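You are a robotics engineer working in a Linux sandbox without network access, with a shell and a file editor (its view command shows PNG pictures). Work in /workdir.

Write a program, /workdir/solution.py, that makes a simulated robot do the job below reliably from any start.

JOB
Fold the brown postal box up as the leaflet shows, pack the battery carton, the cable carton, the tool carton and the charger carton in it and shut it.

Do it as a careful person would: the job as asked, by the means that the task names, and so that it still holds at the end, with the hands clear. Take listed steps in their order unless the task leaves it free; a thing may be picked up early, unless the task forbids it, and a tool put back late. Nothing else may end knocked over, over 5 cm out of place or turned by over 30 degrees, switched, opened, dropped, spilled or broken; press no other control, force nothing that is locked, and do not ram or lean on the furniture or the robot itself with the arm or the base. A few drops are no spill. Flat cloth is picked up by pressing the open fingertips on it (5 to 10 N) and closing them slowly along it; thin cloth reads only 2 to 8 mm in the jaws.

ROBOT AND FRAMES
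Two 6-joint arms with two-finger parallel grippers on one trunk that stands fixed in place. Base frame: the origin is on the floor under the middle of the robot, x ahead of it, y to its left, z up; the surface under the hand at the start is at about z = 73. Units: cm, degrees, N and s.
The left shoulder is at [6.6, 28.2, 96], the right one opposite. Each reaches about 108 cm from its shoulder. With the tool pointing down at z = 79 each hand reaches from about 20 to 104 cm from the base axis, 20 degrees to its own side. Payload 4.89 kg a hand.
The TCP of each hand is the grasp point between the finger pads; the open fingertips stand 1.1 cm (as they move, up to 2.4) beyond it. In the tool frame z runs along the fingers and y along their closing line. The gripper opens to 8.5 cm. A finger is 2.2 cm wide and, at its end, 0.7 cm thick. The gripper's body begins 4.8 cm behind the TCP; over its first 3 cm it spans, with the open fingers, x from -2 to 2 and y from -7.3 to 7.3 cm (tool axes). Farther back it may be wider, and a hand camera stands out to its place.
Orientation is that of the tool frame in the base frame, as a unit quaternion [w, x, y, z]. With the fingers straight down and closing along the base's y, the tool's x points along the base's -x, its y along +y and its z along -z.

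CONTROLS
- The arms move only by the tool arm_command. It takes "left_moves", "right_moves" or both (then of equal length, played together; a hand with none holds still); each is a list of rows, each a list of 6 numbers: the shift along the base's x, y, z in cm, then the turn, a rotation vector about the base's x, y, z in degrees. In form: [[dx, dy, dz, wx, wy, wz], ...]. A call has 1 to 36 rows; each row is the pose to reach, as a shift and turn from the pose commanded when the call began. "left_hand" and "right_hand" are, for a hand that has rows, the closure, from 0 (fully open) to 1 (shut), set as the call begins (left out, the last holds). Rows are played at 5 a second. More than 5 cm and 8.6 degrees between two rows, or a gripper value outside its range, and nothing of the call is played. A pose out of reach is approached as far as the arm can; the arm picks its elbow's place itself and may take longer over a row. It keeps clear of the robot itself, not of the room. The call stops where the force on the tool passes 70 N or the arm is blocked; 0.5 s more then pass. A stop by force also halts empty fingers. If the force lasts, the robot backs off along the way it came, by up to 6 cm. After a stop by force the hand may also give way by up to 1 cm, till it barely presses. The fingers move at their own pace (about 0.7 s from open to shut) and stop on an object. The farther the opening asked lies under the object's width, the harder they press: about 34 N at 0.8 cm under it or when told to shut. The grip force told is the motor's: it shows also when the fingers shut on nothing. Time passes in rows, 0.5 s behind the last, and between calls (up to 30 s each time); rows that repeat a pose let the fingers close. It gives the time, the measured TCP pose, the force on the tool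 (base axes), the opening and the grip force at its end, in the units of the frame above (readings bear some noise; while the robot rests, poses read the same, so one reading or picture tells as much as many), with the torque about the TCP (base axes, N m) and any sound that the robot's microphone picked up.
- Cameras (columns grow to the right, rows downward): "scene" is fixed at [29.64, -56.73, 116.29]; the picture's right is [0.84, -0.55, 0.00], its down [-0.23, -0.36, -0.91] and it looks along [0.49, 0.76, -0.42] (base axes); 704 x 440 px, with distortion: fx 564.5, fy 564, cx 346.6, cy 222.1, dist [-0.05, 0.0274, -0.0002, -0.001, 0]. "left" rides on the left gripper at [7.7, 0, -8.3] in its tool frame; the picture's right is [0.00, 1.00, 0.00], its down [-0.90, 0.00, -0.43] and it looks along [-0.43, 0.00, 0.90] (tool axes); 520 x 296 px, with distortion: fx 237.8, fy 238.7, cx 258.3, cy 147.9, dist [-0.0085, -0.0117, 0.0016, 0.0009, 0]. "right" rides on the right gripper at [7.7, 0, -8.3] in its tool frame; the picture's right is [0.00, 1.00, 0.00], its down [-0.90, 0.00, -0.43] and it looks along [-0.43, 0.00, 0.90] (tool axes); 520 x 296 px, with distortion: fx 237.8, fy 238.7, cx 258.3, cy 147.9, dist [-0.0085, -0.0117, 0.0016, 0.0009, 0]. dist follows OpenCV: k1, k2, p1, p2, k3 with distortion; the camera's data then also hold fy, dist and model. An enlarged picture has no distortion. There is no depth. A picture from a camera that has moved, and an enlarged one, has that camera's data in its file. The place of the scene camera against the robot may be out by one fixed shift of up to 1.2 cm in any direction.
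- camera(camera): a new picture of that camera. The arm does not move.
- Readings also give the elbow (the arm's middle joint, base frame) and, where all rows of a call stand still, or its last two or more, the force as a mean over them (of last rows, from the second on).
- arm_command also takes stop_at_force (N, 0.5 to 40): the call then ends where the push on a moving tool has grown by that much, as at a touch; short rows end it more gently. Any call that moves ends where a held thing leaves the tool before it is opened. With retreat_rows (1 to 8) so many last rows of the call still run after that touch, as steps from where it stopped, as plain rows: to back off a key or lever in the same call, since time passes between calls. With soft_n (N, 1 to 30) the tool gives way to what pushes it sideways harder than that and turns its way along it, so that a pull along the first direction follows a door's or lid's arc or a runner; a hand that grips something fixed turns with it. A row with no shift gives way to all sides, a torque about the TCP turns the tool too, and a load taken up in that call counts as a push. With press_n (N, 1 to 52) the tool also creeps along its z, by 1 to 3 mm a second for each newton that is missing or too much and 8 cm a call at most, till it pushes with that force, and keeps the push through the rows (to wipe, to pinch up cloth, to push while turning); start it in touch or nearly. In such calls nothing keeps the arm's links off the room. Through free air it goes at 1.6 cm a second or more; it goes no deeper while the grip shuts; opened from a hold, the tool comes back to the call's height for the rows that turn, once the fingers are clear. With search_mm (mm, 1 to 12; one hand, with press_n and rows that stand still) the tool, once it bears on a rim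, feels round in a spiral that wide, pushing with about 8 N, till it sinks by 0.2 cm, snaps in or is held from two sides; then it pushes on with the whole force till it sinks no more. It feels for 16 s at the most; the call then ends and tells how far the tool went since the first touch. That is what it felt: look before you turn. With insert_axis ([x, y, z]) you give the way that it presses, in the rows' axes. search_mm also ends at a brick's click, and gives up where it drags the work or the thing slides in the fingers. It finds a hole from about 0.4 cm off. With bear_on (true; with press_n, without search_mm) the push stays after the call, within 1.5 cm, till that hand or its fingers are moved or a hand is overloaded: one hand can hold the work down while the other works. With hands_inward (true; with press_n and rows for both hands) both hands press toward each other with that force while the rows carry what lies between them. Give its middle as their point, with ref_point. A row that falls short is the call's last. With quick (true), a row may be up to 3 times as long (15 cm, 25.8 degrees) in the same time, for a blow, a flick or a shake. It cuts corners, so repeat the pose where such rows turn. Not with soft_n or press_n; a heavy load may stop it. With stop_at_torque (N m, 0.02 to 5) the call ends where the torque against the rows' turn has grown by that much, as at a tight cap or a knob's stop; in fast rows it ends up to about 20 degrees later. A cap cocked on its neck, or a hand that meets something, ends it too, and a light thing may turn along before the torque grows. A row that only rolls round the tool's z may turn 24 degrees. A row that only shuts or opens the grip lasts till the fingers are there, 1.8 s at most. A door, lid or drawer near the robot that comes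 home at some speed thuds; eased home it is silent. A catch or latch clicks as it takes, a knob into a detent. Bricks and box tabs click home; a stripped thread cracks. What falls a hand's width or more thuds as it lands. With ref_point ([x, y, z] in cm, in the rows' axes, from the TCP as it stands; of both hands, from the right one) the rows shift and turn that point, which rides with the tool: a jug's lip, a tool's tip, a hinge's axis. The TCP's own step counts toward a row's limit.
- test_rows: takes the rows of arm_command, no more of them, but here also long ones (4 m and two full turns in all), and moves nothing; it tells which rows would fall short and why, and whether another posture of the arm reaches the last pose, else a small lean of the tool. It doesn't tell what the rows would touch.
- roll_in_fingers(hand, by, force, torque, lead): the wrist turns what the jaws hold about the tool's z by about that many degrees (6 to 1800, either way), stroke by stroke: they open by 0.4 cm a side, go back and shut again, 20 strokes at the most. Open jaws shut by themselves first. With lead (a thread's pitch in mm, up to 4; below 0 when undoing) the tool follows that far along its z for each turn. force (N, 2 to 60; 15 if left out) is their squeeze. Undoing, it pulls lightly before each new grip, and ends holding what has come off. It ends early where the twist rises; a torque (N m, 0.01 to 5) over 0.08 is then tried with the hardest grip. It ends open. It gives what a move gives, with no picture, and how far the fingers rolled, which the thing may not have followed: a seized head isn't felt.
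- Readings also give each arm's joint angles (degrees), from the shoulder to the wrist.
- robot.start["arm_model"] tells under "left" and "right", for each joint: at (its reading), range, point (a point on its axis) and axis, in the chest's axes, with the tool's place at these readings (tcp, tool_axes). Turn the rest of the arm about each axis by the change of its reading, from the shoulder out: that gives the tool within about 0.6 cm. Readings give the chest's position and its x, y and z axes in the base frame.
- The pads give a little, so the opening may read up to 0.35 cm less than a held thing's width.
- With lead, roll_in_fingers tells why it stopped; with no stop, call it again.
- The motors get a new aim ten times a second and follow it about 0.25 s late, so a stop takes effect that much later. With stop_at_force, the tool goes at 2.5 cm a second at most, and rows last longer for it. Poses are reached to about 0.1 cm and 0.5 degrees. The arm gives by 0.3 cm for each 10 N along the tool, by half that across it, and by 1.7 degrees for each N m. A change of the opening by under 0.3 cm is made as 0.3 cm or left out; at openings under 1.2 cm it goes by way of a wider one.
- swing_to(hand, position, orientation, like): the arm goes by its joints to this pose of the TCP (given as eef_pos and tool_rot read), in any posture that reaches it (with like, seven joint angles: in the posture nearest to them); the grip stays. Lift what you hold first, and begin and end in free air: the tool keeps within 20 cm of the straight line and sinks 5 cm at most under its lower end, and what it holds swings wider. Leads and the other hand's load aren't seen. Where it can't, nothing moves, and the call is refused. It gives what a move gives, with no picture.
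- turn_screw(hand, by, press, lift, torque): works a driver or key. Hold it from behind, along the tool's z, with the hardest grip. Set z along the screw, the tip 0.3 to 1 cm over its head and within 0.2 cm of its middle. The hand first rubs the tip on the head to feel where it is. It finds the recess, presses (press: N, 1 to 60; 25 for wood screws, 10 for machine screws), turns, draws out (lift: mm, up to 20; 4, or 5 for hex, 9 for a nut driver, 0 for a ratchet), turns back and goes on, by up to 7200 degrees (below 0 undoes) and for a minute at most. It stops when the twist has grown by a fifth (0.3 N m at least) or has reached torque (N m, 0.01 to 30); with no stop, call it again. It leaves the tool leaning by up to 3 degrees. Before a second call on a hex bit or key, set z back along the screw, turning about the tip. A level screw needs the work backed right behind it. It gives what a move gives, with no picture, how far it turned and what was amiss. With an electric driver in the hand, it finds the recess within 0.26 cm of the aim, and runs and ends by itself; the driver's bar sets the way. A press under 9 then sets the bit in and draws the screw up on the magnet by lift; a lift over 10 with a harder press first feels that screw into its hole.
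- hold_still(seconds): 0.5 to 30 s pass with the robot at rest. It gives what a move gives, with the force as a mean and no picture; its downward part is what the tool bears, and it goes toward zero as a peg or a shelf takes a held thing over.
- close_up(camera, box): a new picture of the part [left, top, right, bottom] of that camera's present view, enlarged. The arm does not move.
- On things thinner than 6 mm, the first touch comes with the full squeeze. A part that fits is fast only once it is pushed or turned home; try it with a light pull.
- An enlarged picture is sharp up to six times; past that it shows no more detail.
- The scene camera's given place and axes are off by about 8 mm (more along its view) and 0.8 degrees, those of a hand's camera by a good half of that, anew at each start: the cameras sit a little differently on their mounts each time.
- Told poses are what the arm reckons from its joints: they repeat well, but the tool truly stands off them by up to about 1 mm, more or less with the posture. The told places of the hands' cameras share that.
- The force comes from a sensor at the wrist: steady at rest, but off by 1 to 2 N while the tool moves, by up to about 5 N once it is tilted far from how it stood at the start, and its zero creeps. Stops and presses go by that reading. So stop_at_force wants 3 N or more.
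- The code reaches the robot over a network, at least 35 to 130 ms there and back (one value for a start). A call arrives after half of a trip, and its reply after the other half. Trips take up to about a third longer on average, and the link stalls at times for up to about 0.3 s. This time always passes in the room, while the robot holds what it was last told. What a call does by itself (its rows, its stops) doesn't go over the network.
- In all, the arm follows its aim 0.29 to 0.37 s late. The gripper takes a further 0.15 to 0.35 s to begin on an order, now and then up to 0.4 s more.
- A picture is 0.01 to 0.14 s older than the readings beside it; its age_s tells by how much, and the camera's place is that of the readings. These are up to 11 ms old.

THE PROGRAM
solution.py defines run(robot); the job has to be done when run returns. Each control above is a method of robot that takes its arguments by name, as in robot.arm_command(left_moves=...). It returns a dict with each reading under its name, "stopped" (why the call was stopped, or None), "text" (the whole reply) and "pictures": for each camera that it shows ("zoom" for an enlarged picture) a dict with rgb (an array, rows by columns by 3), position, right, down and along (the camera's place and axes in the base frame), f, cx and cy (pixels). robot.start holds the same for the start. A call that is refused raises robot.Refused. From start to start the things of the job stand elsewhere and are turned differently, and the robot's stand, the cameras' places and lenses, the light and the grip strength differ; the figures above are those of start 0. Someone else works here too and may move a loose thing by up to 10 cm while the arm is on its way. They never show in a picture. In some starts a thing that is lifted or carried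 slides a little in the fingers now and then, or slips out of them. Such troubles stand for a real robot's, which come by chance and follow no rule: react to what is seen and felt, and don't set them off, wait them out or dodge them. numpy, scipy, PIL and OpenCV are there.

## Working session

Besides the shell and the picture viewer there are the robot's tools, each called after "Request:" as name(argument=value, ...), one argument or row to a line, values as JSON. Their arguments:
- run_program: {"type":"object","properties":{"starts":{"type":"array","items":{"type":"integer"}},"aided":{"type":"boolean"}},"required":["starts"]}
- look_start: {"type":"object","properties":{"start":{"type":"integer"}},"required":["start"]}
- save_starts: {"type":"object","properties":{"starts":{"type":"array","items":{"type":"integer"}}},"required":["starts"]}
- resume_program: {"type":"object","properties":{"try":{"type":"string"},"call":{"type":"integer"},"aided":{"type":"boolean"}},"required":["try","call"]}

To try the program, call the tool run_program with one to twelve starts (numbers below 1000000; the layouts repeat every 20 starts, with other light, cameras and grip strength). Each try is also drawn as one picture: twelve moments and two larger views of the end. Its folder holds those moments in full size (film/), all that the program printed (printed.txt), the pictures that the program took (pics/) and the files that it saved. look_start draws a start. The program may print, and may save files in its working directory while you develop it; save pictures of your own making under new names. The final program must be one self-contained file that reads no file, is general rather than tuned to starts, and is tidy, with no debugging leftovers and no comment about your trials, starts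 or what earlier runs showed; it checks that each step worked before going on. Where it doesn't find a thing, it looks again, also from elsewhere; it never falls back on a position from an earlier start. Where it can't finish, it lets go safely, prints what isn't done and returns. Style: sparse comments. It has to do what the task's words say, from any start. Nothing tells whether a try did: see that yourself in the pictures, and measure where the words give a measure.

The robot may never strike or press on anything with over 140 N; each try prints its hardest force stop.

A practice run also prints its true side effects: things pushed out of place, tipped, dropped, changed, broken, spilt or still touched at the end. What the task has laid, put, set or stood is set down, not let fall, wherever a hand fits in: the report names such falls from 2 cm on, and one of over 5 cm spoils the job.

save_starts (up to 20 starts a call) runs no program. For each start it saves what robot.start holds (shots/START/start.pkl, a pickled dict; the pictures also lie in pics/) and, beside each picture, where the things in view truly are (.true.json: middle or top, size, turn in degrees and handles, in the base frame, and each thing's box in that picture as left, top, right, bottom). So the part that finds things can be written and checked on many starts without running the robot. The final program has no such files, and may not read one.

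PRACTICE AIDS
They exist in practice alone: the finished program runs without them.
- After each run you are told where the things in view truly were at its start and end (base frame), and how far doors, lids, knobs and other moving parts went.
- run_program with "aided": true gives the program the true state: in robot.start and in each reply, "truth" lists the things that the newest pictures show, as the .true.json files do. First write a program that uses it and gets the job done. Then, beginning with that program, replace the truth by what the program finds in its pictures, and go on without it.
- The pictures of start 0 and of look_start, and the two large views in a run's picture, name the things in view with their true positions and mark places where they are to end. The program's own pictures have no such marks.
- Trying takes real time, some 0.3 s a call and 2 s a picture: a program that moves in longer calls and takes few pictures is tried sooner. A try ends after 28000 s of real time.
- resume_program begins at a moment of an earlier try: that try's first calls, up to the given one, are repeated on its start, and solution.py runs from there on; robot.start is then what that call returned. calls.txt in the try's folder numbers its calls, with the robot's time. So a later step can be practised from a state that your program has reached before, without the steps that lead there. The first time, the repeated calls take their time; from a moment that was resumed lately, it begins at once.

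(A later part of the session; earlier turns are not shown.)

```bash
cd /workdir && cat src/g_lid.py
```

```text
LID = Crease("lid", {"back wall": 90})
WINGS = ["near wing", "far wing"]
HINGED = ["back wall", "lid"]
WINGS_FREE, WINGS_IN, WALLS_FREE = 11.2, 7.95, 9.4


def corner_pose(side, opening, outer, radius=11.3, width=4.5):
    """One fingertip on the lid, which is `opening` degrees ajar, the other beside a wing at |u| = outer."""
    out, rearward = (15, 0) if side > 0 else (30, 20)
    along, normal = LID.along(30), -LID.normal(30)
    wrist = unit([side * sin(out) / cos(out), sin(rearward) / cos(rearward), 1])
    inward = wrist * (normal @ wrist) - normal
    across = unit(np.cross(wrist, inward))
    dip = sin(35) / np.linalg.norm(inward)
    closing = dip * unit(inward) + np.sqrt(1 - dip ** 2) * across * np.sign(across[0] * side)
    flank = np.cross(closing, wrist)
    on_lid = np.outer([-1.1, 1.1], flank) - wrist * fingertip_reach(width) - closing * width / 2
    on_wing = on_lid + closing * width
    touch = on_lid[np.argmin(on_lid @ normal)]
    spot = (LID.outside(30, radius) + along * ((touch - on_wing.mean(0)) @ along)
            + U * (touch[0] + side * (outer - (side * on_wing[:, 0]).min())))
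    follow = turn(U, min(60 - opening, 25))
    return (LID.origin + turn(U, 60 - opening) @ (spot - LID.origin) - follow @ touch,
            follow @ tool_axes(-wrist, -np.sign(flank[0]) * flank))


def tuck_pose(opening, deeper=0.0):
    axes = leaning(-V, 40)
    corners = tip_corners() @ axes.T
    flap = Crease("flap", {"back wall": 88, "lid": 92 - opening})
    return flap.outside(106, 1.9) + 2 * U + deeper * V - corners[corners[:, 1].argmax()] * [0, 1, 1], axes


def lowered(pose, opening, width=4.5):
    """A corner pose carried round the lid's hinge until it holds the lid at this opening."""
    tips = pose[0] + tip_corners(width) @ pose[1].T - LID.origin
    tips = np.r_[tips, tips - np.outer(tip_corners(0)[:, 1], pose[1][:, 1])]
    tips = tips[np.argsort(abs(tips[:, 0]))[:4]]
    angles = np.degrees(np.arctan2(tips[:, 2] - CARD / 2, -tips[:, 1]))
    tip = tips[angles.argmin()]
    return shifted(pose, turn(U, angles.min() - opening) @ tip - tip - 0.1 * Z)


class Closer(Folder):
    """Steps 7 to 9 of the leaflet. The wings are left springy: their rub on the sides holds the lid shut."""

    def opening(self):
        return 180 - sum(self.angles.get(name, 0) for name in HINGED)

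    def centre_box(self):
        """Brings the box within easy reach of both hands."""
        self.slide_to(self.square_to_leaflet(-12 * self.box.side))

    def crease_wings(self):
        self.centre_box()
        self.hold(self.front, 16.5, 25, 45, 29)
        for name in WINGS:
            self.raise_panel(self.rear, name, WING, 21.5, 24, 102, 2, 42)
        self.let_go(self.front)

    def crease_flap(self):
        self.hold(self.front, 21, 20, 45, 34)
        self.raise_panel(self.rear, "flap", FLAP, 0, 0, 162, 25, 75)
        self.let_go(self.front)

    def lift_lid(self):
        """Lifts the flat lid by its flap, so that a finger gets behind it."""
        hand, hinge = self.rear, Crease("back wall").origin
        pinch = tips_at(0, 28.1, 2.0, leaning(-V, 7))

        def at(a):
            return hinge + turn(U, a) @ (pinch[0] - hinge + a / 150 * V), turn(U, a) @ pinch[1]

        self.travel({hand: shifted(pinch, -3 * pinch[1][:, 2])}, {hand: 3.0})
        self.sink(hand, pinch)
        if not 0.12 < self.grip(hand, 0) < 0.7:
            raise Failed("the flap is not between the fingers")
        self.move({hand: [at(a) for a in steps(0, 46, 5)]}, rest=10)
        self.move({hand: [at(a) for a in steps(46, 18, 5)]})
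        self.grip(hand, 3)
        self.move({hand: [shifted(at(18), -3.5 * at(18)[1][:, 2])]})

    def raise_back(self):
        """The rear hand pushes the back wall up and the lid over, and stays there."""
        hand, axes = self.rear, leaning(V, 20, V)
        self.take_side()
        if self.opening() > 165:
            self.lift_lid()
        bent = max(self.angles.get("lid", 0), 0)
        arc = [push_pose(Crease("lid", {"back wall": min(a - bent, 90)}), LID_LENGTH, -4 * U, axes, max(a - 90, bent), 2.0)
               for a in steps(max(168 - self.opening(), 8), 127.5, 7)]
        self.travel({hand: shifted(arc[0], 2 * V)}, {hand: 0})
        self.move({hand: arc}, step=2.5, rest=10)
        self.leave_side()
        self.angles.update({"back wall": 90, "lid": 36})
        self.move({self.front: [tips_at(-3, -14, 14, DOWN)]})
        self.look(self.front, -17, ["lid"], height=28)
        if abs(self.opening() - 54) > 12:
            raise Failed("the lid did not come over")

    def wings_in(self):
        """Each hand takes a corner of the lid, squeezes its wing in and brings the lid down."""
        near, far = self.rear, self.front

        def both(stages, step, guard=None):
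            return self.move({hand: [corner_pose(side, *stage) for stage in stages]
                              for hand, side in ((near, -1), (far, 1))}, step=step, guard=guard)

        ready = {hand: corner_pose(side, 63, WINGS_FREE, 12.6) for hand, side in ((near, -1), (far, 1))}
        self.move({far: [tips_at(2, -13, 18, ready[far][1]), tips_at(8, -8, 21, ready[far][1])]}, {far: 4.5})
        self.travel({far: shifted(ready[far], 3.5 * V + Z)}, height=23)
        self.move({far: [ready[far]]}, step=1.2)
        self.move({near: [shifted(self.aim(near), 3.5 * V)]}, step=1.2)
        self.move({near: [shifted(ready[near], 4 * V)]}, {near: 4.5})
        self.move({near: [ready[near]]}, step=1.2)
        both([(59, WINGS_FREE, 12.2), (58, WINGS_IN)], 0.4)
        if both([(opening, WINGS_IN) for opening in steps(54, 24, 5)], 0.5, guard=15):
            raise Failed("a wing catches on the box")
        both([(24, WALLS_FREE)], 0.4)
        self.move({far: [shifted(self.aim(far), -5 * self.aim(far)[1][:, 2])]})
        self.angles.update({"lid": 65, **dict.fromkeys(WINGS, 88)})
        self.look(far, -16, ["lid"], height=26)

    def tuck_flap(self):
        """One hand lowers the lid while the other steers the flap behind the front wall and pushes it home."""
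        near, far = self.rear, self.front
        corner, top = corner_pose(-1, 24, WALLS_FREE), tips_at(2, -5.5, 5.1, leaning(-V, 30))
        self.travel({far: tuck_pose(22, -2.5)}, {far: 0}, 15)
        self.move({near: [lowered(corner, 22)]}, step=0.4)
        self.move({near: [lowered(corner, a) for a in (22, 17)], far: [tuck_pose(a) for a in (22, 17)]}, step=0.4)
        for deeper in (0, 0.25, 0.5):
            clear = [shifted(tuck_pose(12.5), 2 * Z - 2 * V), shifted(top, 5 * Z - 4 * V), shifted(top, 4.5 * Z)]
            self.move({near: [lowered(corner, a) for a in (17, 13, 11)],
                       far: [tuck_pose(a, deeper) for a in (17, 13, 12.5)]}, step=0.4, guard=14)
            self.move({far: clear})
            if not self.move({far: [top]}, step=0.4, guard=10) or self.pose(far)[0][2] < top[0][2] + 0.4:
                break
            self.move({near: [lowered(corner, 17)], far: clear[::-1] + [tuck_pose(17, -2)]})
        else:
            raise Failed("the flap does not go in")
        self.move({near: [shifted(self.aim(near), 5 * Z)]}, step=1)
        self.step_aside(near)
        self.move({far: [top]}, rest=20)
        self.move({far: [shifted(top, 5 * Z)]}, step=0.8)

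    def shut(self):
        if self.opening() > 26:
            self.centre_box()
            self.raise_back()
            self.wings_in()
        else:
            self.travel({self.rear: corner_pose(-1, 26, WALLS_FREE)}, {self.rear: 4.5}, 18)
        self.tuck_flap()
        self.angles.update(dict.fromkeys([*HINGED, "flap"], 90))
        pictures = [self.view(self.front, [-1, -14, 0], 30), self.view(self.rear, [-1, 14, 0], 28)]
        self.box, self.angles = self.eyes.box(pictures, self.box, self.angles, HINGED)
        if self.opening() > 6:
            raise Failed("the lid does not stay shut")


def run(robot):
    job = Closer(robot)
    plan = [("find the box", job.survey, ()),
            ("raise the sides", job.raise_sides, with_children("near side") + with_children("far side")),
            ("fold the front ears in", lambda: job.fold_ears("front"), ["near front ear", "far front ear"]),
            ("fold the back ears in", lambda: job.fold_ears("back"), ["near back ear", "far back ear"]),
            ("roll the front wall over", job.close_front, ["front wall"]),
            ("pack the cartons", job.pack, ()),
            ("crease the lid's wings", job.crease_wings, WINGS),
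            ("crease the lid's flap", job.crease_flap, ["flap"]),
            ("shut the lid", job.shut, [*HINGED, *WINGS])]
    for number, (name, step, loose) in enumerate(plan):
        if not job.attempt(name, step, loose):
            print("Not done:", ", ".join(name for name, _, _ in plan[number:]))
            return
    print("The box is folded, packed and shut.")
```

Request:
run_program(
  starts=[40,43,48,53,62,67,71,75,77,79],
  aided=true,
)

```text
start 40: the program ran to its end; ended at 812 s after 340 calls; force stops 0; side effects: none; picture: runs/045_start40/film.png
truly, at the start (base frame, cm): brown postal box middle [67.1, 10.6, 73.1], turned 28.0 degrees; battery carton middle [74.0, 36.4, 73.8], turned -108.0 degrees; brown postal box inside top [67.1, 10.8, 73.3], turned 28.0 degrees; cable carton middle [93.4, 42.9, 74.0], turned 53.0 degrees; tool carton middle [60.5, -15.8, 73.9], turned -113.0 degrees; charger carton middle [88.0, -15.8, 74.2], turned -25.0 degrees; brown postal box lid middle [57.3, 28.8, 73.1], turned to -0.0 degrees (shut 90.0, open 0.0); brown postal box left lid wing middle [48.3, 24.3, 73.1], turned to 0.0 degrees (shut 90.0, open 0.0); brown postal box lid flap middle [52.7, 37.3, 73.1], turned to 0.0 degrees (shut 90.0, open 0.0); brown postal box back wall middle [62.1, 20.0, 73.1], turned to -0.0 degrees (shut 90.0, open 0.0); brown postal box left back ear middle [52.3, 14.6, 73.1], turned to 0.0 degrees (shut 90.0, open 0.0); brown postal box right lid wing middle [66.0, 33.9, 73.1], turned to 0.0 degrees (shut 90.0, open 0.0); brown postal box right back ear middle [71.9, 25.2, 73.1], turned to 0.0 degrees (shut 90.0, open 0.0); brown postal box left front ear middle [62.5, -4.1, 73.1],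 turned to -0.0 degrees (shut 90.0, open 0.0); brown postal box left side middle [57.4, 5.3, 73.1], turned to 0.0 degrees (shut 90.0, open 0.0); brown postal box right side middle [76.9, 15.9, 73.1], turned to 0.0 degrees (shut 90.0, open 0.0)
truly, at the end (base frame, cm): brown postal box inside top [65.5, -12.0, 73.3], turned 6.0 degrees; brown postal box wall top middle [66.4, -19.9, 78.1], turned to 90.1 degrees (shut 90.0, open 0.0); brown postal box back wall middle [64.7, -4.0, 75.6], turned to 90.5 degrees (shut 90.0, open 0.0); brown postal box lid flap middle [66.3, -19.1, 76.1], turned to 93.9 degrees (shut 90.0, open 0.0); brown postal box front wall middle [66.4, -20.3, 75.6], turned to 89.4 degrees (shut 90.0, open 0.0); brown postal box inner wall middle [66.3, -19.6, 75.6], turned to 89.0 degrees (shut 90.0, open 0.0); brown postal box lid middle [65.5, -11.7, 78.1], turned to 89.3 degrees (shut 90.0, open 0.0); brown postal box right lid wing middle [73.8, -11.1, 76.2], turned to 87.7 degrees (shut 90.0, open 0.0); brown postal box right side middle [74.2, -11.2, 75.6], turned to 89.2 degrees (shut 90.0, open 0.0); brown postal box left lid wing middle [57.3, -12.9, 76.2], turned to 87.8 degrees (shut 90.0, open 0.0); brown postal box left side middle [56.9, -13.0, 75.6], turned to 89.6 degrees (shut 90.0, open 0.0); new screen middle [67.5, -44.5, 74.0], turned -90.0 degrees; red pressure pad middle [76.5, -44.5, 74.3], turned -90.0 degrees; wooden parts rest middle [67.5, -44.5, 73.4], turned -90.0 degrees; postal box leaflet middle [93.8, 13.3, 86.3], turned -88.0 degrees; open yellow phone middle [58.5, -44.5, 74.3], turned -90.0 degrees
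truly, parts that move: brown postal box lid turns from 90 (shut) to 0 (open) degrees: -0 at the start, -0.9 to 89.3 on the way, 89.3 at the end; brown postal box left lid wing turns from 90 (shut) to 0 (open) degrees: 0 at the start, 0 to 99.6 on the way, 87.8 at the end; brown postal box lid flap turns from 90 (shut) to 0 (open) degrees: 0 at the start, 0 to 160.1 on the way, 93.9 at the end; brown postal box back wall turns from 90 (shut) to 0 (open) degrees: -0 at the start, -0.2 to 90.5 on the way, 90.5 at the end; brown postal box left back ear turns from 90 (shut) to 0 (open) degrees: 0 at the start, -26.8 to 156.7 on the way, 90 at the end; brown postal box right lid wing turns from 90 (shut) to 0 (open) degrees: 0 at the start, 0 to 98.7 on the way, 87.7 at the end; brown postal box right back ear turns from 90 (shut) to 0 (open) degrees: 0 at the start, -22.6 to 154.6 on the way, 90 at the end; brown postal box left front ear turns from 90 (shut) to 0 (open) degrees: -0 at the start, -26.8 to 156.5 on the way, 89.6 at the end
The box is folded, packed and shut.

start 43: the program ran to its end; ended at 782 s after 327 calls; force stops 0; side effects: none; picture: runs/045_start43/film.png
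truly, at the start (base frame, cm): brown postal box middle [59.8, 5.0, 73.1], turned 0.0 degrees; battery carton middle [48.4, 45.8, 73.8], turned -141.0 degrees; brown postal box inside top [59.8, 5.2, 73.3], turned 0.0 degrees; cable carton middle [74.9, 42.8, 74.0], turned -164.0 degrees; tool carton middle [46.8, -16.3, 73.9], turned 49.0 degrees; charger carton middle [57.5, -29.3, 74.2], turned 148.0 degrees; brown postal box inner wall middle [59.9, -11.2, 73.1], turned to 0.0 degrees (shut 90.0, open 0.0); brown postal box wall top middle [59.9, -8.4, 73.1], turned to -0.0 degrees (shut 90.0, open 0.0); brown postal box right front ear middle [71.0, -5.7, 73.1], turned to -0.0 degrees (shut 90.0, open 0.0); brown postal box front wall middle [59.9, -5.6, 73.1], turned to -0.0 degrees (shut 90.0, open 0.0); red pressure pad middle [66.5, -44.5, 74.3], turned -90.0 degrees; new screen middle [57.5, -44.5, 74.0], turned -90.0 degrees; wooden parts rest middle [57.5, -44.5, 73.4], turned -90.0 degrees; brown postal box lid flap middle [59.6, 35.4, 73.1], turned to 0.0 degrees (shut 90.0, open 0.0); brown postal box right lid wing middle [69.7, 26.1, 73.1], turned to 0.0 degrees (shut 90.0, open 0.0); brown postal box left front ear middle [48.8, -5.8, 73.1], turned to -0.0 degrees (shut 90.0, open 0.0)
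truly, at the end (base frame, cm): brown postal box inside top [55.1, -11.8, 73.3], turned 5.0 degrees; brown postal box wall top middle [55.8, -19.8, 78.0], turned to 93.0 degrees (shut 90.0, open 0.0); brown postal box back wall middle [54.4, -3.9, 75.6], turned to 90.5 degrees (shut 90.0, open 0.0); brown postal box lid flap middle [55.7, -19.1, 76.1], turned to 93.0 degrees (shut 90.0, open 0.0); brown postal box front wall middle [55.8, -20.1, 75.6], turned to 89.4 degrees (shut 90.0, open 0.0); brown postal box inner wall middle [55.7, -19.4, 75.6], turned to 86.1 degrees (shut 90.0, open 0.0); brown postal box lid middle [55.0, -11.5, 78.1], turned to 89.2 degrees (shut 90.0, open 0.0); brown postal box right lid wing middle [63.3, -11.2, 76.2], turned to 87.8 degrees (shut 90.0, open 0.0); brown postal box right side middle [63.7, -11.2, 75.6], turned to 89.5 degrees (shut 90.0, open 0.0); brown postal box left lid wing middle [46.8, -12.6, 76.2], turned to 87.8 degrees (shut 90.0, open 0.0); brown postal box left side middle [46.4, -12.7, 75.6], turned to 89.8 degrees (shut 90.0, open 0.0); new screen middle [57.5, -44.5, 74.0], turned -90.0 degrees; wooden parts rest middle [57.5, -44.5, 73.4], turned -90.0 degrees; postal box leaflet middle [83.4, 9.4, 86.3], turned -88.0 degrees; red pressure pad middle [66.5, -44.5, 74.3], turned -90.0 degrees; open yellow phone middle [48.5, -44.5, 74.3], turned -90.0 degrees
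truly, parts that move: brown postal box inner wall turns from 90 (shut) to 0 (open) degrees: 0 at the start, 0 to 109.2 on the way, 86.1 at the end; brown postal box wall top turns from 90 (shut) to 0 (open) degrees: -0 at the start, -0 to 97.3 on the way, 93 at the end; brown postal box right front ear turns from 90 (shut) to 0 (open) degrees: -0 at the start, -24.6 to 155.5 on the way, 89.6 at the end; brown postal box front wall turns from 90 (shut) to 0 (open) degrees: -0 at the start, -0.1 to 92.4 on the way, 89.4 at the end; brown postal box lid flap turns from 90 (shut) to 0 (open) degrees: 0 at the start, 0 to 158.6 on the way, 93 at the end; brown postal box right lid wing turns from 90 (shut) to 0 (open) degrees: 0 at the start, 0 to 99 on the way, 87.8 at the end; brown postal box left front ear turns from 90 (shut) to 0 (open) degrees: -0 at the start, -25.1 to 156.7 on the way, 89.6 at the end; brown postal box lid turns from 90 (shut) to 0 (open) degrees: 0 at the start, -0.7 to 89.2 on the way, 89.2 at the end
The box is folded, packed and shut.

start 48: the program ran to its end; ended at 794 s after 322 calls; force stops 0; side effects: none; picture: runs/045_start48/film.png
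truly, at the start (base frame, cm): brown postal box middle [58.8, -3.5, 73.1], turned 30.0 degrees; battery carton middle [56.9, 36.5, 73.8], turned -175.0 degrees; brown postal box inside top [58.7, -3.4, 73.3], turned 30.0 degrees; cable carton middle [67.5, 39.1, 74.0], turned -87.0 degrees; tool carton middle [62.2, -35.7, 73.9], turned -155.0 degrees; charger carton middle [49.0, -22.4, 74.2], turned 33.0 degrees; brown postal box inner wall middle [66.9, -17.5, 73.1], turned to -0.0 degrees (shut 90.0, open 0.0); brown postal box wall top middle [65.5, -15.1, 73.1], turned to -0.0 degrees (shut 90.0, open 0.0); brown postal box front wall middle [64.1, -12.7, 73.1], turned to -0.0 degrees (shut 90.0, open 0.0); brown postal box left front ear middle [54.6, -18.4, 73.1], turned to -0.0 degrees (shut 90.0, open 0.0); brown postal box right front ear middle [73.8, -7.2, 73.1], turned to -0.0 degrees (shut 90.0, open 0.0); brown postal box right lid wing middle [56.9, 19.7, 73.1], turned to 0.0 degrees (shut 90.0, open 0.0); brown postal box lid middle [48.3, 14.4, 73.1], turned to 0.0 degrees (shut 90.0, open 0.0); brown postal box lid flap middle [43.5, 22.7, 73.1], turned to 0.0 degrees (shut 90.0, open 0.0); brown postal box right back ear middle [63.1, 11.2, 73.1], turned to 0.0 degrees (shut 90.0, open 0.0); brown postal box back wall middle [53.4, 5.7, 73.1], turned to -0.0 degrees (shut 90.0, open 0.0)
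truly, at the end (base frame, cm): brown postal box inside top [60.9, -12.0, 73.3], turned 2.0 degrees; brown postal box wall top middle [61.2, -20.0, 78.0], turned to 93.3 degrees (shut 90.0, open 0.0); brown postal box back wall middle [60.5, -4.0, 75.6], turned to 90.5 degrees (shut 90.0, open 0.0); brown postal box lid flap middle [61.2, -19.1, 76.2], turned to 95.2 degrees (shut 90.0, open 0.0); brown postal box front wall middle [61.2, -20.3, 75.6], turned to 89.4 degrees (shut 90.0, open 0.0); brown postal box inner wall middle [61.2, -19.6, 75.6], turned to 85.9 degrees (shut 90.0, open 0.0); brown postal box lid middle [60.8, -11.7, 78.1], turned to 89.0 degrees (shut 90.0, open 0.0); brown postal box right lid wing middle [69.1, -11.6, 76.2], turned to 87.8 degrees (shut 90.0, open 0.0); brown postal box right side middle [69.5, -11.7, 75.6], turned to 89.6 degrees (shut 90.0, open 0.0); brown postal box left lid wing middle [52.6, -12.4, 76.2], turned to 87.8 degrees (shut 90.0, open 0.0); brown postal box left side middle [52.2, -12.5, 75.6], turned to 89.6 degrees (shut 90.0, open 0.0); postal box leaflet middle [88.3, 7.9, 86.3], turned -87.0 degrees; new screen middle [62.5, -49.5, 74.0], turned -90.0 degrees; red pressure pad middle [71.5, -49.5, 74.3], turned -90.0 degrees; wooden parts rest middle [62.5, -49.5, 73.4], turned -90.0 degrees; open yellow phone middle [53.5, -49.5, 74.3], turned -90.0 degrees
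truly, parts that move: brown postal box inner wall turns from 90 (shut) to 0 (open) degrees: -0 at the start, -0 to 110.7 on the way, 85.9 at the end; brown postal box wall top turns from 90 (shut) to 0 (open) degrees: -0 at the start, -0 to 98 on the way, 93.3 at the end; brown postal box front wall turns from 90 (shut) to 0 (open) degrees: -0 at the start, -0.1 to 91.8 on the way, 89.4 at the end; brown postal box left front ear turns from 90 (shut) to 0 (open) degrees: -0 at the start, -27.9 to 154.8 on the way, 89.6 at the end; brown postal box right front ear turns from 90 (shut) to 0 (open) degrees: -0 at the start, -19.1 to 156.4 on the way, 89.6 at the end; brown postal box right lid wing turns from 90 (shut) to 0 (open) degrees: 0 at the start, 0 to 109.6 on the way, 87.8 at the end; brown postal box lid turns from 90 (shut) to 0 (open) degrees: 0 at the start, -0.8 to 89 on the way, 89 at the end; brown postal box lid flap turns from 90 (shut) to 0 (open) degrees: 0 at the start, 0 to 162.1 on the way, 95.2 at the end
The box is folded, packed and shut.

start 53: the program ran to its end; ended at 760 s after 321 calls; force stops 0; side effects: none; picture: runs/045_start53/film.png
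truly, at the start (base frame, cm): brown postal box middle [53.3, -9.3, 73.2], turned 19.0 degrees; battery carton middle [55.8, 27.9, 73.8], turned -32.0 degrees; brown postal box inside top [53.2, -9.2, 73.3], turned 19.0 degrees; cable carton middle [68.8, 29.7, 74.0], turned -29.0 degrees; tool carton middle [50.2, -39.1, 73.9], turned 94.0 degrees; charger carton middle [41.0, -31.8, 74.2], turned 118.0 degrees; brown postal box inner wall middle [58.6, -24.6, 73.1], turned to 0.0 degrees (shut 90.0, open 0.0); brown postal box wall top middle [57.7, -22.0, 73.1], turned to 0.0 degrees (shut 90.0, open 0.0); brown postal box front wall middle [56.8, -19.4, 73.1], turned to 0.0 degrees (shut 90.0, open 0.0); brown postal box right front ear middle [67.3, -15.8, 73.2], turned to 0.0 degrees (shut 90.0, open 0.0); brown postal box left front ear middle [46.3, -23.1, 73.1], turned to 0.0 degrees (shut 90.0, open 0.0); brown postal box right lid wing middle [55.9, 13.9, 73.1], turned to 0.0 degrees (shut 90.0, open 0.0); brown postal box right side middle [63.8, -5.7, 73.2], turned to 0.0 degrees (shut 90.0, open 0.0); brown postal box left side middle [42.8, -13.0, 73.2], turned to -0.0 degrees (shut 90.0, open 0.0); brown postal box right back ear middle [60.3, 4.3, 73.2], turned to 0.0 degrees (shut 90.0, open 0.0); postal box leaflet middle [78.9, -0.6, 86.3], turned -89.0 degrees
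truly, at the end (base frame, cm): brown postal box inside top [50.5, -12.0, 73.3], turned 1.0 degrees; brown postal box wall top middle [50.5, -20.0, 78.0], turned to 92.1 degrees (shut 90.0, open 0.0); brown postal box back wall middle [50.4, -4.0, 75.6], turned to 90.5 degrees (shut 90.0, open 0.0); brown postal box lid flap middle [50.5, -19.2, 76.1], turned to 93.5 degrees (shut 90.0, open 0.0); brown postal box front wall middle [50.6, -20.3, 75.6], turned to 89.4 degrees (shut 90.0, open 0.0); brown postal box inner wall middle [50.5, -19.6, 75.6], turned to 87.1 degrees (shut 90.0, open 0.0); brown postal box lid middle [50.4, -11.7, 78.1], turned to 89.3 degrees (shut 90.0, open 0.0); brown postal box right lid wing middle [58.7, -11.9, 76.2], turned to 87.7 degrees (shut 90.0, open 0.0); brown postal box right side middle [59.1, -12.0, 75.6], turned to 89.4 degrees (shut 90.0, open 0.0); brown postal box left lid wing middle [42.2, -12.1, 76.2], turned to 87.8 degrees (shut 90.0, open 0.0); brown postal box left side middle [41.8, -12.2, 75.6], turned to 89.6 degrees (shut 90.0, open 0.0); postal box leaflet middle [79.0, -0.6, 86.3], turned -89.0 degrees; new screen middle [52.5, -59.5, 74.0], turned -90.0 degrees; wooden parts rest middle [52.5, -59.5, 73.4], turned -90.0 degrees; red pressure pad middle [61.5, -59.5, 74.3], turned -90.0 degrees; open yellow phone middle [43.5, -59.5, 74.3], turned -90.0 degrees
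truly, parts that move: brown postal box inner wall turns from 90 (shut) to 0 (open) degrees: 0 at the start, 0 to 109 on the way, 87.1 at the end; brown postal box wall top turns from 90 (shut) to 0 (open) degrees: 0 at the start, 0 to 97.3 on the way, 92.1 at the end; brown postal box front wall turns from 90 (shut) to 0 (open) degrees: 0 at the start, -0.1 to 92.2 on the way, 89.4 at the end; brown postal box right front ear turns from 90 (shut) to 0 (open) degrees: 0 at the start, -25 to 152.7 on the way, 89.6 at the end; brown postal box left front ear turns from 90 (shut) to 0 (open) degrees: 0 at the start, -25.1 to 156.7 on the way, 89.6 at the end; brown postal box right lid wing turns from 90 (shut) to 0 (open) degrees: 0 at the start, 0 to 98.3 on the way, 87.7 at the end; brown postal box right side turns from 90 (shut) to 0 (open) degrees: 0 at the start, 0 to 145.1 on the way, 89.4 at the end; brown postal box left side turns from 90 (shut) to 0 (open) degrees: -0 at the start, -0 to 145.1 on the way, 89.6 at the end
The box is folded, packed and shut.

start 62: the program ran to its end; ended at 760 s after 316 calls; force stops 0; side effects: none; picture: runs/045_start62/film.png
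truly, at the start (base frame, cm): brown postal box middle [54.4, 18.0, 73.1], turned -174.0 degrees; battery carton middle [42.2, 43.3, 73.8], turned 58.0 degrees; brown postal box inside top [54.4, 17.8, 73.3], turned -174.0 degrees; cable carton middle [55.9, 42.4, 74.0], turned 48.0 degrees; tool carton middle [49.0, -22.8, 73.9], turned 36.0 degrees; charger carton middle [60.6, -32.5, 74.2], turned -164.0 degrees; brown postal box inner wall middle [52.8, 34.1, 73.1], turned to 0.0 degrees (shut 90.0, open 0.0); brown postal box left front ear middle [64.4, 29.7, 73.1], turned to -0.0 degrees (shut 90.0, open 0.0); brown postal box wall top middle [53.1, 31.3, 73.1], turned to -0.0 degrees (shut 90.0, open 0.0); brown postal box front wall middle [53.4, 28.6, 73.1], turned to -0.0 degrees (shut 90.0, open 0.0); brown postal box lid flap middle [57.3, -12.3, 73.1], turned to 0.0 degrees (shut 90.0, open 0.0); brown postal box left side middle [65.4, 19.0, 73.1], turned to 0.0 degrees (shut 90.0, open 0.0); brown postal box lid middle [56.4, -2.7, 73.1], turned to 0.0 degrees (shut 90.0, open 0.0); brown postal box right front ear middle [42.3, 27.6, 73.1], turned to -0.0 degrees (shut 90.0, open 0.0); brown postal box right lid wing middle [46.4, -3.9, 73.1], turned to 0.0 degrees (shut 90.0, open 0.0); brown postal box left lid wing middle [66.4, -2.0, 73.1], turned to 0.0 degrees (shut 90.0, open 0.0)
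truly, at the end (base frame, cm): brown postal box inside top [49.7, 12.0, 73.3], turned -175.0 degrees; brown postal box wall top middle [49.1, 20.0, 78.0], turned to 90.6 degrees (shut 90.0, open 0.0); brown postal box back wall middle [50.4, 4.0, 75.6], turned to 90.5 degrees (shut 90.0, open 0.0); brown postal box lid flap middle [49.1, 19.2, 76.1], turned to 93.7 degrees (shut 90.0, open 0.0); brown postal box front wall middle [49.1, 20.3, 75.6], turned to 89.4 degrees (shut 90.0, open 0.0); brown postal box lid middle [49.8, 11.7, 78.1], turned to 89.2 degrees (shut 90.0, open 0.0); brown postal box left lid wing middle [58.0, 12.7, 76.2], turned to 87.7 degrees (shut 90.0, open 0.0); brown postal box left side middle [58.4, 12.8, 75.6], turned to 89.2 degrees (shut 90.0, open 0.0); brown postal box right lid wing middle [41.5, 11.3, 76.2], turned to 87.8 degrees (shut 90.0, open 0.0); brown postal box right side middle [41.1, 11.4, 75.6], turned to 89.6 degrees (shut 90.0, open 0.0); postal box leaflet middle [79.0, 1.5, 86.3], turned -89.0 degrees
truly, parts that move: brown postal box inner wall turns from 90 (shut) to 0 (open) degrees: 0 at the start, 0 to 106.7 on the way, 88.6 at the end; brown postal box left front ear turns from 90 (shut) to 0 (open) degrees: -0 at the start, -23.6 to 155.6 on the way, 89.6 at the end; brown postal box wall top turns from 90 (shut) to 0 (open) degrees: -0 at the start, -0 to 97.6 on the way, 90.6 at the end; brown postal box front wall turns from 90 (shut) to 0 (open) degrees: -0 at the start, -0.1 to 92 on the way, 89.4 at the end; brown postal box lid flap turns from 90 (shut) to 0 (open) degrees: 0 at the start, 0 to 159.8 on the way, 93.7 at the end; brown postal box left side turns from 90 (shut) to 0 (open) degrees: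 0 at the start, 0 to 144.6 on the way, 89.2 at the end; brown postal box lid turns from 90 (shut) to 0 (open) degrees: 0 at the start, -0.8 to 89.2 on the way, 89.2 at the end; brown postal box right front ear turns from 90 (shut) to 0 (open) degrees: -0 at the start, -27.9 to 155.1 on the way, 89.6 at the end
The box is folded, packed and shut.

start 67: the program ran to its end; ended at 792 s after 329 calls; force stops 0; side effects: none; picture: runs/045_start67/film.png
truly, at the start (base frame, cm): brown postal box middle [67.3, 2.4, 73.1], turned -10.0 degrees; battery carton middle [64.2, 41.2, 73.8], turned -112.0 degrees; brown postal box inside top [67.3, 2.5, 73.3], turned -10.0 degrees; cable carton middle [89.6, 34.0, 74.0], turned -9.0 degrees; tool carton middle [72.6, -29.2, 73.9], turned 136.0 degrees; charger carton middle [82.5, -35.5, 74.2], turned -151.0 degrees; brown postal box inner wall middle [64.6, -13.6, 73.1], turned to 0.0 degrees (shut 90.0, open 0.0); brown postal box wall top middle [65.0, -10.9, 73.1], turned to -0.0 degrees (shut 90.0, open 0.0); brown postal box front wall middle [65.5, -8.1, 73.1], turned to -0.0 degrees (shut 90.0, open 0.0); brown postal box left front ear middle [54.5, -6.4, 73.1], turned to -0.0 degrees (shut 90.0, open 0.0); brown postal box lid flap middle [72.3, 32.3, 73.1], turned to 0.0 degrees (shut 90.0, open 0.0); brown postal box left lid wing middle [60.8, 24.8, 73.1], turned to 0.0 degrees (shut 90.0, open 0.0); open yellow phone middle [63.5, -49.5, 74.3], turned -90.0 degrees; brown postal box right front ear middle [76.4, -10.1, 73.1], turned to -0.0 degrees (shut 90.0, open 0.0); brown postal box lid middle [70.7, 22.8, 73.1], turned to 0.0 degrees (shut 90.0, open 0.0); new screen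 middle [72.5, -49.5, 74.0], turned -90.0 degrees
truly, at the end (base frame, cm): brown postal box inside top [65.6, -11.9, 73.3], turned -2.0 degrees; brown postal box wall top middle [65.4, -20.0, 78.0], turned to 92.7 degrees (shut 90.0, open 0.0); brown postal box back wall middle [65.9, -4.0, 75.6], turned to 90.5 degrees (shut 90.0, open 0.0); brown postal box lid flap middle [65.4, -19.2, 76.1], turned to 94.0 degrees (shut 90.0, open 0.0); brown postal box front wall middle [65.4, -20.3, 75.6], turned to 89.4 degrees (shut 90.0, open 0.0); brown postal box inner wall middle [65.4, -19.6, 75.6], turned to 86.5 degrees (shut 90.0, open 0.0); brown postal box lid middle [65.7, -11.7, 78.1], turned to 89.3 degrees (shut 90.0, open 0.0); brown postal box right lid wing middle [73.9, -12.2, 76.2], turned to 87.8 degrees (shut 90.0, open 0.0); brown postal box right side middle [74.3, -12.4, 75.6], turned to 89.5 degrees (shut 90.0, open 0.0); brown postal box left lid wing middle [57.4, -11.7, 76.2], turned to 87.9 degrees (shut 90.0, open 0.0); brown postal box left side middle [57.0, -11.9, 75.6], turned to 89.9 degrees (shut 90.0, open 0.0); postal box leaflet middle [98.5, -1.9, 86.3], turned -92.0 degrees; new screen middle [72.5, -49.5, 74.0], turned -90.0 degrees; open yellow phone middle [63.5, -49.5, 74.3], turned -90.0 degrees; wooden parts rest middle [72.5, -49.5, 73.4], turned -90.0 degrees; red pressure pad middle [81.5, -49.5, 74.3], turned -90.0 degrees
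truly, parts that move: brown postal box inner wall turns from 90 (shut) to 0 (open) degrees: 0 at the start, 0 to 108.9 on the way, 86.5 at the end; brown postal box wall top turns from 90 (shut) to 0 (open) degrees: -0 at the start, -0 to 97.5 on the way, 92.7 at the end; brown postal box front wall turns from 90 (shut) to 0 (open) degrees: -0 at the start, -0.1 to 92.1 on the way, 89.4 at the end; brown postal box left front ear turns from 90 (shut) to 0 (open) degrees: -0 at the start, -26.8 to 155.4 on the way, 89.6 at the end; brown postal box lid flap turns from 90 (shut) to 0 (open) degrees: 0 at the start, 0 to 160.3 on the way, 94 at the end; brown postal box left lid wing turns from 90 (shut) to 0 (open) degrees: 0 at the start, 0 to 100.2 on the way, 87.9 at the end; brown postal box right front ear turns from 90 (shut) to 0 (open) degrees: -0 at the start, -21 to 155.2 on the way, 89.6 at the end; brown postal box lid turns from 90 (shut) to 0 (open) degrees: 0 at the start, -0.8 to 89.3 on the way, 89.3 at the end
The box is folded, packed and shut.

start 71: the program ran to its end; ended at 762 s after 318 calls; force stops 0; side effects: none; picture: runs/045_start71/film.png
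truly, at the start (base frame, cm): brown postal box middle [54.1, 4.7, 73.1], turned 1.0 degrees; battery carton middle [42.0, 40.5, 73.8], turned 22.0 degrees; brown postal box inside top [54.1, 4.9, 73.3], turned 1.0 degrees; cable carton middle [68.2, 41.0, 74.0], turned -48.0 degrees; tool carton middle [50.7, -32.8, 73.9], turned 105.0 degrees; charger carton middle [64.1, -21.8, 74.2], turned 162.0 degrees; brown postal box lid middle [53.7, 25.4, 73.1], turned to 0.0 degrees (shut 90.0, open 0.0); brown postal box right lid wing middle [63.8, 25.9, 73.1], turned to 0.0 degrees (shut 90.0, open 0.0); brown postal box lid flap middle [53.6, 35.0, 73.1], turned to 0.0 degrees (shut 90.0, open 0.0); brown postal box inner wall middle [54.4, -11.5, 73.1], turned to 0.0 degrees (shut 90.0, open 0.0); brown postal box wall top middle [54.3, -8.7, 73.1], turned to -0.0 degrees (shut 90.0, open 0.0); brown postal box front wall middle [54.3, -5.9, 73.1], turned to -0.0 degrees (shut 90.0, open 0.0); brown postal box left lid wing middle [43.7, 25.6, 73.1], turned to 0.0 degrees (shut 90.0, open 0.0); brown postal box back wall middle [53.9, 15.3, 73.1], turned to -0.0 degrees (shut 90.0, open 0.0); brown postal box right back ear middle [65.0, 15.4, 73.1], turned to 0.0 degrees (shut 90.0, open 0.0); brown postal box left front ear middle [43.2, -6.2, 73.1], turned to -0.0 degrees (shut 90.0, open 0.0)
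truly, at the end (base frame, cm): brown postal box inside top [50.9, -12.2, 73.3], turned 0.0 degrees; brown postal box wall top middle [50.9, -20.2, 78.0], turned to 92.4 degrees (shut 90.0, open 0.0); brown postal box back wall middle [50.8, -4.2, 75.6], turned to 90.5 degrees (shut 90.0, open 0.0); brown postal box front wall middle [50.9, -20.5, 75.6], turned to 89.4 degrees (shut 90.0, open 0.0); brown postal box lid flap middle [50.9, -19.4, 76.0], turned to 91.6 degrees (shut 90.0, open 0.0); brown postal box inner wall middle [50.9, -19.8, 75.6], turned to 86.7 degrees (shut 90.0, open 0.0); brown postal box lid middle [50.9, -11.9, 78.0], turned to 89.7 degrees (shut 90.0, open 0.0); brown postal box right lid wing middle [59.2, -12.1, 76.1], turned to 87.8 degrees (shut 90.0, open 0.0); brown postal box right side middle [59.6, -12.3, 75.6], turned to 89.4 degrees (shut 90.0, open 0.0); brown postal box left lid wing middle [42.6, -12.2, 76.1], turned to 87.8 degrees (shut 90.0, open 0.0); brown postal box left side middle [42.2, -12.4, 75.6], turned to 89.8 degrees (shut 90.0, open 0.0); postal box leaflet middle [79.0, 0.7, 86.3], turned -89.0 degrees; new screen middle [52.5, -49.5, 74.0], turned -90.0 degrees; wooden parts rest middle [52.5, -49.5, 73.4], turned -90.0 degrees; red pressure pad middle [61.5, -49.5, 74.3], turned -90.0 degrees; open yellow phone middle [43.5, -49.5, 74.3], turned -90.0 degrees
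truly, parts that move: brown postal box lid turns from 90 (shut) to 0 (open) degrees: 0 at the start, -0.7 to 89.7 on the way, 89.7 at the end; brown postal box right lid wing turns from 90 (shut) to 0 (open) degrees: 0 at the start, 0 to 97.7 on the way, 87.8 at the end; brown postal box lid flap turns from 90 (shut) to 0 (open) degrees: 0 at the start, 0 to 156.3 on the way, 91.6 at the end; brown postal box inner wall turns from 90 (shut) to 0 (open) degrees: 0 at the start, 0 to 110.5 on the way, 86.7 at the end; brown postal box wall top turns from 90 (shut) to 0 (open) degrees: -0 at the start, -0 to 98.1 on the way, 92.4 at the end; brown postal box front wall turns from 90 (shut) to 0 (open) degrees: -0 at the start, -0.1 to 92.4 on the way, 89.4 at the end; brown postal box left lid wing turns from 90 (shut) to 0 (open) degrees: 0 at the start, 0 to 99.3 on the way, 87.8 at the end; brown postal box back wall turns from 90 (shut) to 0 (open) degrees: -0 at the start, -0.2 to 90.5 on the way, 90.5 at the end
The box is folded, packed and shut.

start 75: the program ran to its end; ended at 751 s after 322 calls; force stops 0; side effects: none; picture: runs/045_start75/film.png
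truly, at the start (base frame, cm): brown postal box middle [51.2, -10.6, 73.1], turned -8.0 degrees; battery carton middle [42.1, 25.5, 73.8], turned 67.0 degrees; brown postal box inside top [51.3, -10.5, 73.3], turned -8.0 degrees; cable carton middle [65.9, 29.1, 74.0], turned 102.0 degrees; tool carton middle [51.0, -40.5, 73.9], turned -172.0 degrees; charger carton middle [65.8, -32.1, 74.2], turned -13.0 degrees; brown postal box lid middle [54.3, 9.9, 73.1], turned to 0.0 degrees (shut 90.0, open 0.0); brown postal box lid flap middle [55.7, 19.4, 73.1], turned to 0.0 degrees (shut 90.0, open 0.0); brown postal box wall top middle [49.3, -23.9, 73.1], turned to -0.0 degrees (shut 90.0, open 0.0); brown postal box front wall middle [49.7, -21.2, 73.1], turned to -0.0 degrees (shut 90.0, open 0.0); brown postal box inner wall middle [48.9, -26.6, 73.1], turned to 0.0 degrees (shut 90.0, open 0.0); brown postal box left lid wing middle [44.3, 11.7, 73.1], turned to 0.0 degrees (shut 90.0, open 0.0); brown postal box right lid wing middle [64.3, 8.7, 73.1], turned to 0.0 degrees (shut 90.0, open 0.0); brown postal box right front ear middle [60.7, -22.9, 73.1], turned to -0.0 degrees (shut 90.0, open 0.0); brown postal box back wall middle [52.8, -0.1, 73.1], turned to -0.0 degrees (shut 90.0, open 0.0); brown postal box left front ear middle [38.7, -19.6, 73.1], turned to -0.0 degrees (shut 90.0, open 0.0)
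truly, at the end (base frame, cm): brown postal box middle [50.6, -12.5, 73.1], turned 4.0 degrees; brown postal box inside top [50.5, -12.4, 73.3], turned 4.0 degrees; brown postal box wall top middle [51.1, -20.4, 78.0], turned to 90.6 degrees (shut 90.0, open 0.0); brown postal box back wall middle [50.0, -4.4, 75.6], turned to 90.5 degrees (shut 90.0, open 0.0); brown postal box lid flap middle [51.1, -19.6, 76.1], turned to 94.0 degrees (shut 90.0, open 0.0); brown postal box front wall middle [51.1, -20.7, 75.6], turned to 89.4 degrees (shut 90.0, open 0.0); brown postal box lid middle [50.5, -12.1, 78.1], turned to 89.2 degrees (shut 90.0, open 0.0); brown postal box right lid wing middle [58.8, -11.8, 76.2], turned to 87.7 degrees (shut 90.0, open 0.0); brown postal box right side middle [59.2, -11.9, 75.6], turned to 89.2 degrees (shut 90.0, open 0.0); brown postal box left lid wing middle [42.3, -13.0, 76.2], turned to 87.8 degrees (shut 90.0, open 0.0); brown postal box left side middle [41.9, -13.1, 75.6], turned to 89.6 degrees (shut 90.0, open 0.0); postal box leaflet middle [78.3, -1.9, 86.3], turned -87.0 degrees; new screen middle [52.5, -59.5, 74.0], turned -90.0 degrees; red pressure pad middle [61.5, -59.5, 74.3], turned -90.0 degrees; wooden parts rest middle [52.5, -59.5, 73.4], turned -90.0 degrees; open yellow phone middle [43.5, -59.5, 74.3], turned -90.0 degrees
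truly, parts that move: brown postal box lid turns from 90 (shut) to 0 (open) degrees: 0 at the start, -0.9 to 89.2 on the way, 89.2 at the end; brown postal box lid flap turns from 90 (shut) to 0 (open) degrees: 0 at the start, 0 to 160.3 on the way, 94 at the end; brown postal box wall top turns from 90 (shut) to 0 (open) degrees: -0 at the start, -0 to 98 on the way, 90.6 at the end; brown postal box front wall turns from 90 (shut) to 0 (open) degrees: -0 at the start, -0.1 to 92 on the way, 89.4 at the end; brown postal box inner wall turns from 90 (shut) to 0 (open) degrees: 0 at the start, 0 to 107.8 on the way, 88.6 at the end; brown postal box left lid wing turns from 90 (shut) to 0 (open) degrees: 0 at the start, 0 to 101.3 on the way, 87.8 at the end; brown postal box right lid wing turns from 90 (shut) to 0 (open) degrees: 0 at the start, 0 to 95 on the way, 87.7 at the end; brown postal box right front ear turns from 90 (shut) to 0 (open) degrees: -0 at the start, -22.4 to 155.2 on the way, 89.6 at the end
The box is folded, packed and shut.

start 77: the program ran to its end; ended at 786 s after 321 calls; force stops 0; side effects: none; picture: runs/045_start77/film.png
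truly, at the start (base frame, cm): brown postal box middle [63.1, -13.4, 73.1], turned -4.0 degrees; battery carton middle [51.3, 31.3, 73.8], turned 71.0 degrees; brown postal box inside top [63.1, -13.2, 73.3], turned -4.0 degrees; cable carton middle [65.5, 30.4, 74.0], turned 18.0 degrees; tool carton middle [65.3, -46.3, 73.9], turned -164.0 degrees; charger carton middle [81.2, -35.0, 74.2], turned 138.0 degrees; brown postal box lid flap middle [65.2, 16.9, 73.1], turned to 0.0 degrees (shut 90.0, open 0.0); brown postal box inner wall middle [61.9, -29.5, 73.1], turned to 0.0 degrees (shut 90.0, open 0.0); brown postal box wall top middle [62.1, -26.7, 73.1], turned to -0.0 degrees (shut 90.0, open 0.0); brown postal box front wall middle [62.3, -24.0, 73.1], turned to -0.0 degrees (shut 90.0, open 0.0); brown postal box lid middle [64.5, 7.3, 73.1], turned to 0.0 degrees (shut 90.0, open 0.0); brown postal box left lid wing middle [54.5, 8.4, 73.1], turned to 0.0 degrees (shut 90.0, open 0.0); brown postal box right front ear middle [73.4, -24.9, 73.1], turned to -0.0 degrees (shut 90.0, open 0.0); brown postal box right lid wing middle [74.6, 6.9, 73.1], turned to 0.0 degrees (shut 90.0, open 0.0); brown postal box left front ear middle [51.2, -23.3, 73.1], turned to -0.0 degrees (shut 90.0, open 0.0); brown postal box right side middle [74.2, -14.1, 73.1], turned to 0.0 degrees (shut 90.0, open 0.0)
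truly, at the end (base frame, cm): brown postal box inside top [60.0, -12.0, 73.3], turned 4.0 degrees; brown postal box wall top middle [60.6, -20.0, 78.0], turned to 91.8 degrees (shut 90.0, open 0.0); brown postal box back wall middle [59.4, -4.0, 75.6], turned to 90.5 degrees (shut 90.0, open 0.0); brown postal box lid flap middle [60.6, -19.2, 76.1], turned to 92.9 degrees (shut 90.0, open 0.0); brown postal box front wall middle [60.7, -20.3, 75.6], turned to 89.4 degrees (shut 90.0, open 0.0); brown postal box inner wall middle [60.6, -19.6, 75.6], turned to 87.4 degrees (shut 90.0, open 0.0); brown postal box lid middle [60.0, -11.7, 78.1], turned to 89.2 degrees (shut 90.0, open 0.0); brown postal box right lid wing middle [68.3, -11.4, 76.2], turned to 87.7 degrees (shut 90.0, open 0.0); brown postal box right side middle [68.7, -11.5, 75.6], turned to 89.4 degrees (shut 90.0, open 0.0); brown postal box left lid wing middle [51.8, -12.7, 76.2], turned to 87.7 degrees (shut 90.0, open 0.0); brown postal box left side middle [51.4, -12.8, 75.6], turned to 89.4 degrees (shut 90.0, open 0.0); postal box leaflet middle [88.1, -2.5, 86.3], turned -86.0 degrees; new screen middle [62.5, -59.5, 74.0], turned -90.0 degrees; wooden parts rest middle [62.5, -59.5, 73.4], turned -90.0 degrees; red pressure pad middle [71.5, -59.5, 74.3], turned -90.0 degrees; open yellow phone middle [53.5, -59.5, 74.3], turned -90.0 degrees
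truly, parts that move: brown postal box lid flap turns from 90 (shut) to 0 (open) degrees: 0 at the start, 0 to 158.4 on the way, 92.9 at the end; brown postal box inner wall turns from 90 (shut) to 0 (open) degrees: 0 at the start, 0 to 109.8 on the way, 87.4 at the end; brown postal box wall top turns from 90 (shut) to 0 (open) degrees: -0 at the start, -0 to 97.5 on the way, 91.8 at the end; brown postal box front wall turns from 90 (shut) to 0 (open) degrees: -0 at the start, -0.1 to 92.1 on the way, 89.4 at the end; brown postal box lid turns from 90 (shut) to 0 (open) degrees: 0 at the start, -0.8 to 89.2 on the way, 89.2 at the end; brown postal box left lid wing turns from 90 (shut) to 0 (open) degrees: 0 at the start, 0 to 96.8 on the way, 87.7 at the end; brown postal box right front ear turns from 90 (shut) to 0 (open) degrees: -0 at the start, -24.6 to 154.8 on the way, 89.6 at the end; brown postal box right lid wing turns from 90 (shut) to 0 (open) degrees: 0 at the start, 0 to 100.9 on the way, 87.7 at the end
The box is folded, packed and shut.

start 79: the program ran to its end; ended at 783 s after 328 calls; force stops 0; side effects: none; picture: runs/045_start79/film.png
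truly, at the start (base frame, cm): brown postal box middle [61.8, -14.6, 73.1], turned 3.0 degrees; battery carton middle [52.2, 31.9, 73.8], turned 116.0 degrees; brown postal box inside top [61.8, -14.5, 73.3], turned 3.0 degrees; cable carton middle [65.5, 30.6, 74.0], turned -163.0 degrees; tool carton middle [64.3, -40.7, 73.9], turned 169.0 degrees; charger carton middle [81.6, -37.3, 74.2], turned 136.0 degrees; brown postal box left front ear middle [51.4, -26.0, 73.1], turned to -0.0 degrees (shut 90.0, open 0.0); brown postal box inner wall middle [62.8, -30.8, 73.1], turned to 0.0 degrees (shut 90.0, open 0.0); brown postal box wall top middle [62.6, -28.0, 73.1], turned to -0.0 degrees (shut 90.0, open 0.0); brown postal box front wall middle [62.5, -25.3, 73.1], turned to -0.0 degrees (shut 90.0, open 0.0); brown postal box lid flap middle [60.1, 15.7, 73.1], turned to 0.0 degrees (shut 90.0, open 0.0); brown postal box left side middle [50.8, -15.3, 73.1], turned to 0.0 degrees (shut 90.0, open 0.0); open yellow phone middle [53.5, -59.5, 74.3], turned -90.0 degrees; brown postal box right front ear middle [73.6, -24.7, 73.1], turned to -0.0 degrees (shut 90.0, open 0.0); brown postal box right lid wing middle [70.7, 6.9, 73.1], turned to 0.0 degrees (shut 90.0, open 0.0); brown postal box lid middle [60.6, 6.0, 73.1], turned to 0.0 degrees (shut 90.0, open 0.0)
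truly, at the end (base frame, cm): brown postal box inside top [60.0, -12.1, 73.3], turned -2.0 degrees; brown postal box wall top middle [59.6, -20.1, 78.1], turned to 90.4 degrees (shut 90.0, open 0.0); brown postal box back wall middle [60.3, -4.1, 75.6], turned to 90.5 degrees (shut 90.0, open 0.0); brown postal box lid flap middle [59.7, -19.3, 76.2], turned to 93.6 degrees (shut 90.0, open 0.0); brown postal box front wall middle [59.6, -20.5, 75.6], turned to 89.4 degrees (shut 90.0, open 0.0); brown postal box lid middle [60.0, -11.8, 78.1], turned to 89.0 degrees (shut 90.0, open 0.0); brown postal box right lid wing middle [68.2, -12.5, 76.2], turned to 87.7 degrees (shut 90.0, open 0.0); brown postal box right side middle [68.6, -12.6, 75.6], turned to 89.2 degrees (shut 90.0, open 0.0); brown postal box left lid wing middle [51.7, -11.8, 76.2], turned to 87.8 degrees (shut 90.0, open 0.0); brown postal box left side middle [51.3, -11.9, 75.6], turned to 89.8 degrees (shut 90.0, open 0.0); postal box leaflet middle [88.3, -5.2, 86.3], turned -93.0 degrees; new screen middle [62.5, -59.5, 74.0], turned -90.0 degrees; wooden parts rest middle [62.5, -59.5, 73.4], turned -90.0 degrees; red pressure pad middle [71.5, -59.5, 74.3], turned -90.0 degrees; open yellow phone middle [53.5, -59.5, 74.3], turned -90.0 degrees
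truly, parts that move: brown postal box left front ear turns from 90 (shut) to 0 (open) degrees: -0 at the start, -27.9 to 154.1 on the way, 89.6 at the end; brown postal box inner wall turns from 90 (shut) to 0 (open) degrees: 0 at the start, 0 to 108.7 on the way, 88.7 at the end; brown postal box wall top turns from 90 (shut) to 0 (open) degrees: -0 at the start, -0 to 97.7 on the way, 90.4 at the end; brown postal box front wall turns from 90 (shut) to 0 (open) degrees: -0 at the start, -0.1 to 91.5 on the way, 89.4 at the end; brown postal box lid flap turns from 90 (shut) to 0 (open) degrees: 0 at the start, 0 to 159.5 on the way, 93.6 at the end; brown postal box left side turns from 90 (shut) to 0 (open) degrees: 0 at the start, 0 to 146.4 on the way, 89.8 at the end; brown postal box right front ear turns from 90 (shut) to 0 (open) degrees: -0 at the start, -20.5 to 155.3 on the way, 89.6 at the end; brown postal box right lid wing turns from 90 (shut) to 0 (open) degrees: 0 at the start, 0 to 96.6 on the way, 87.7 at the end
The box is folded, packed and shut.
```

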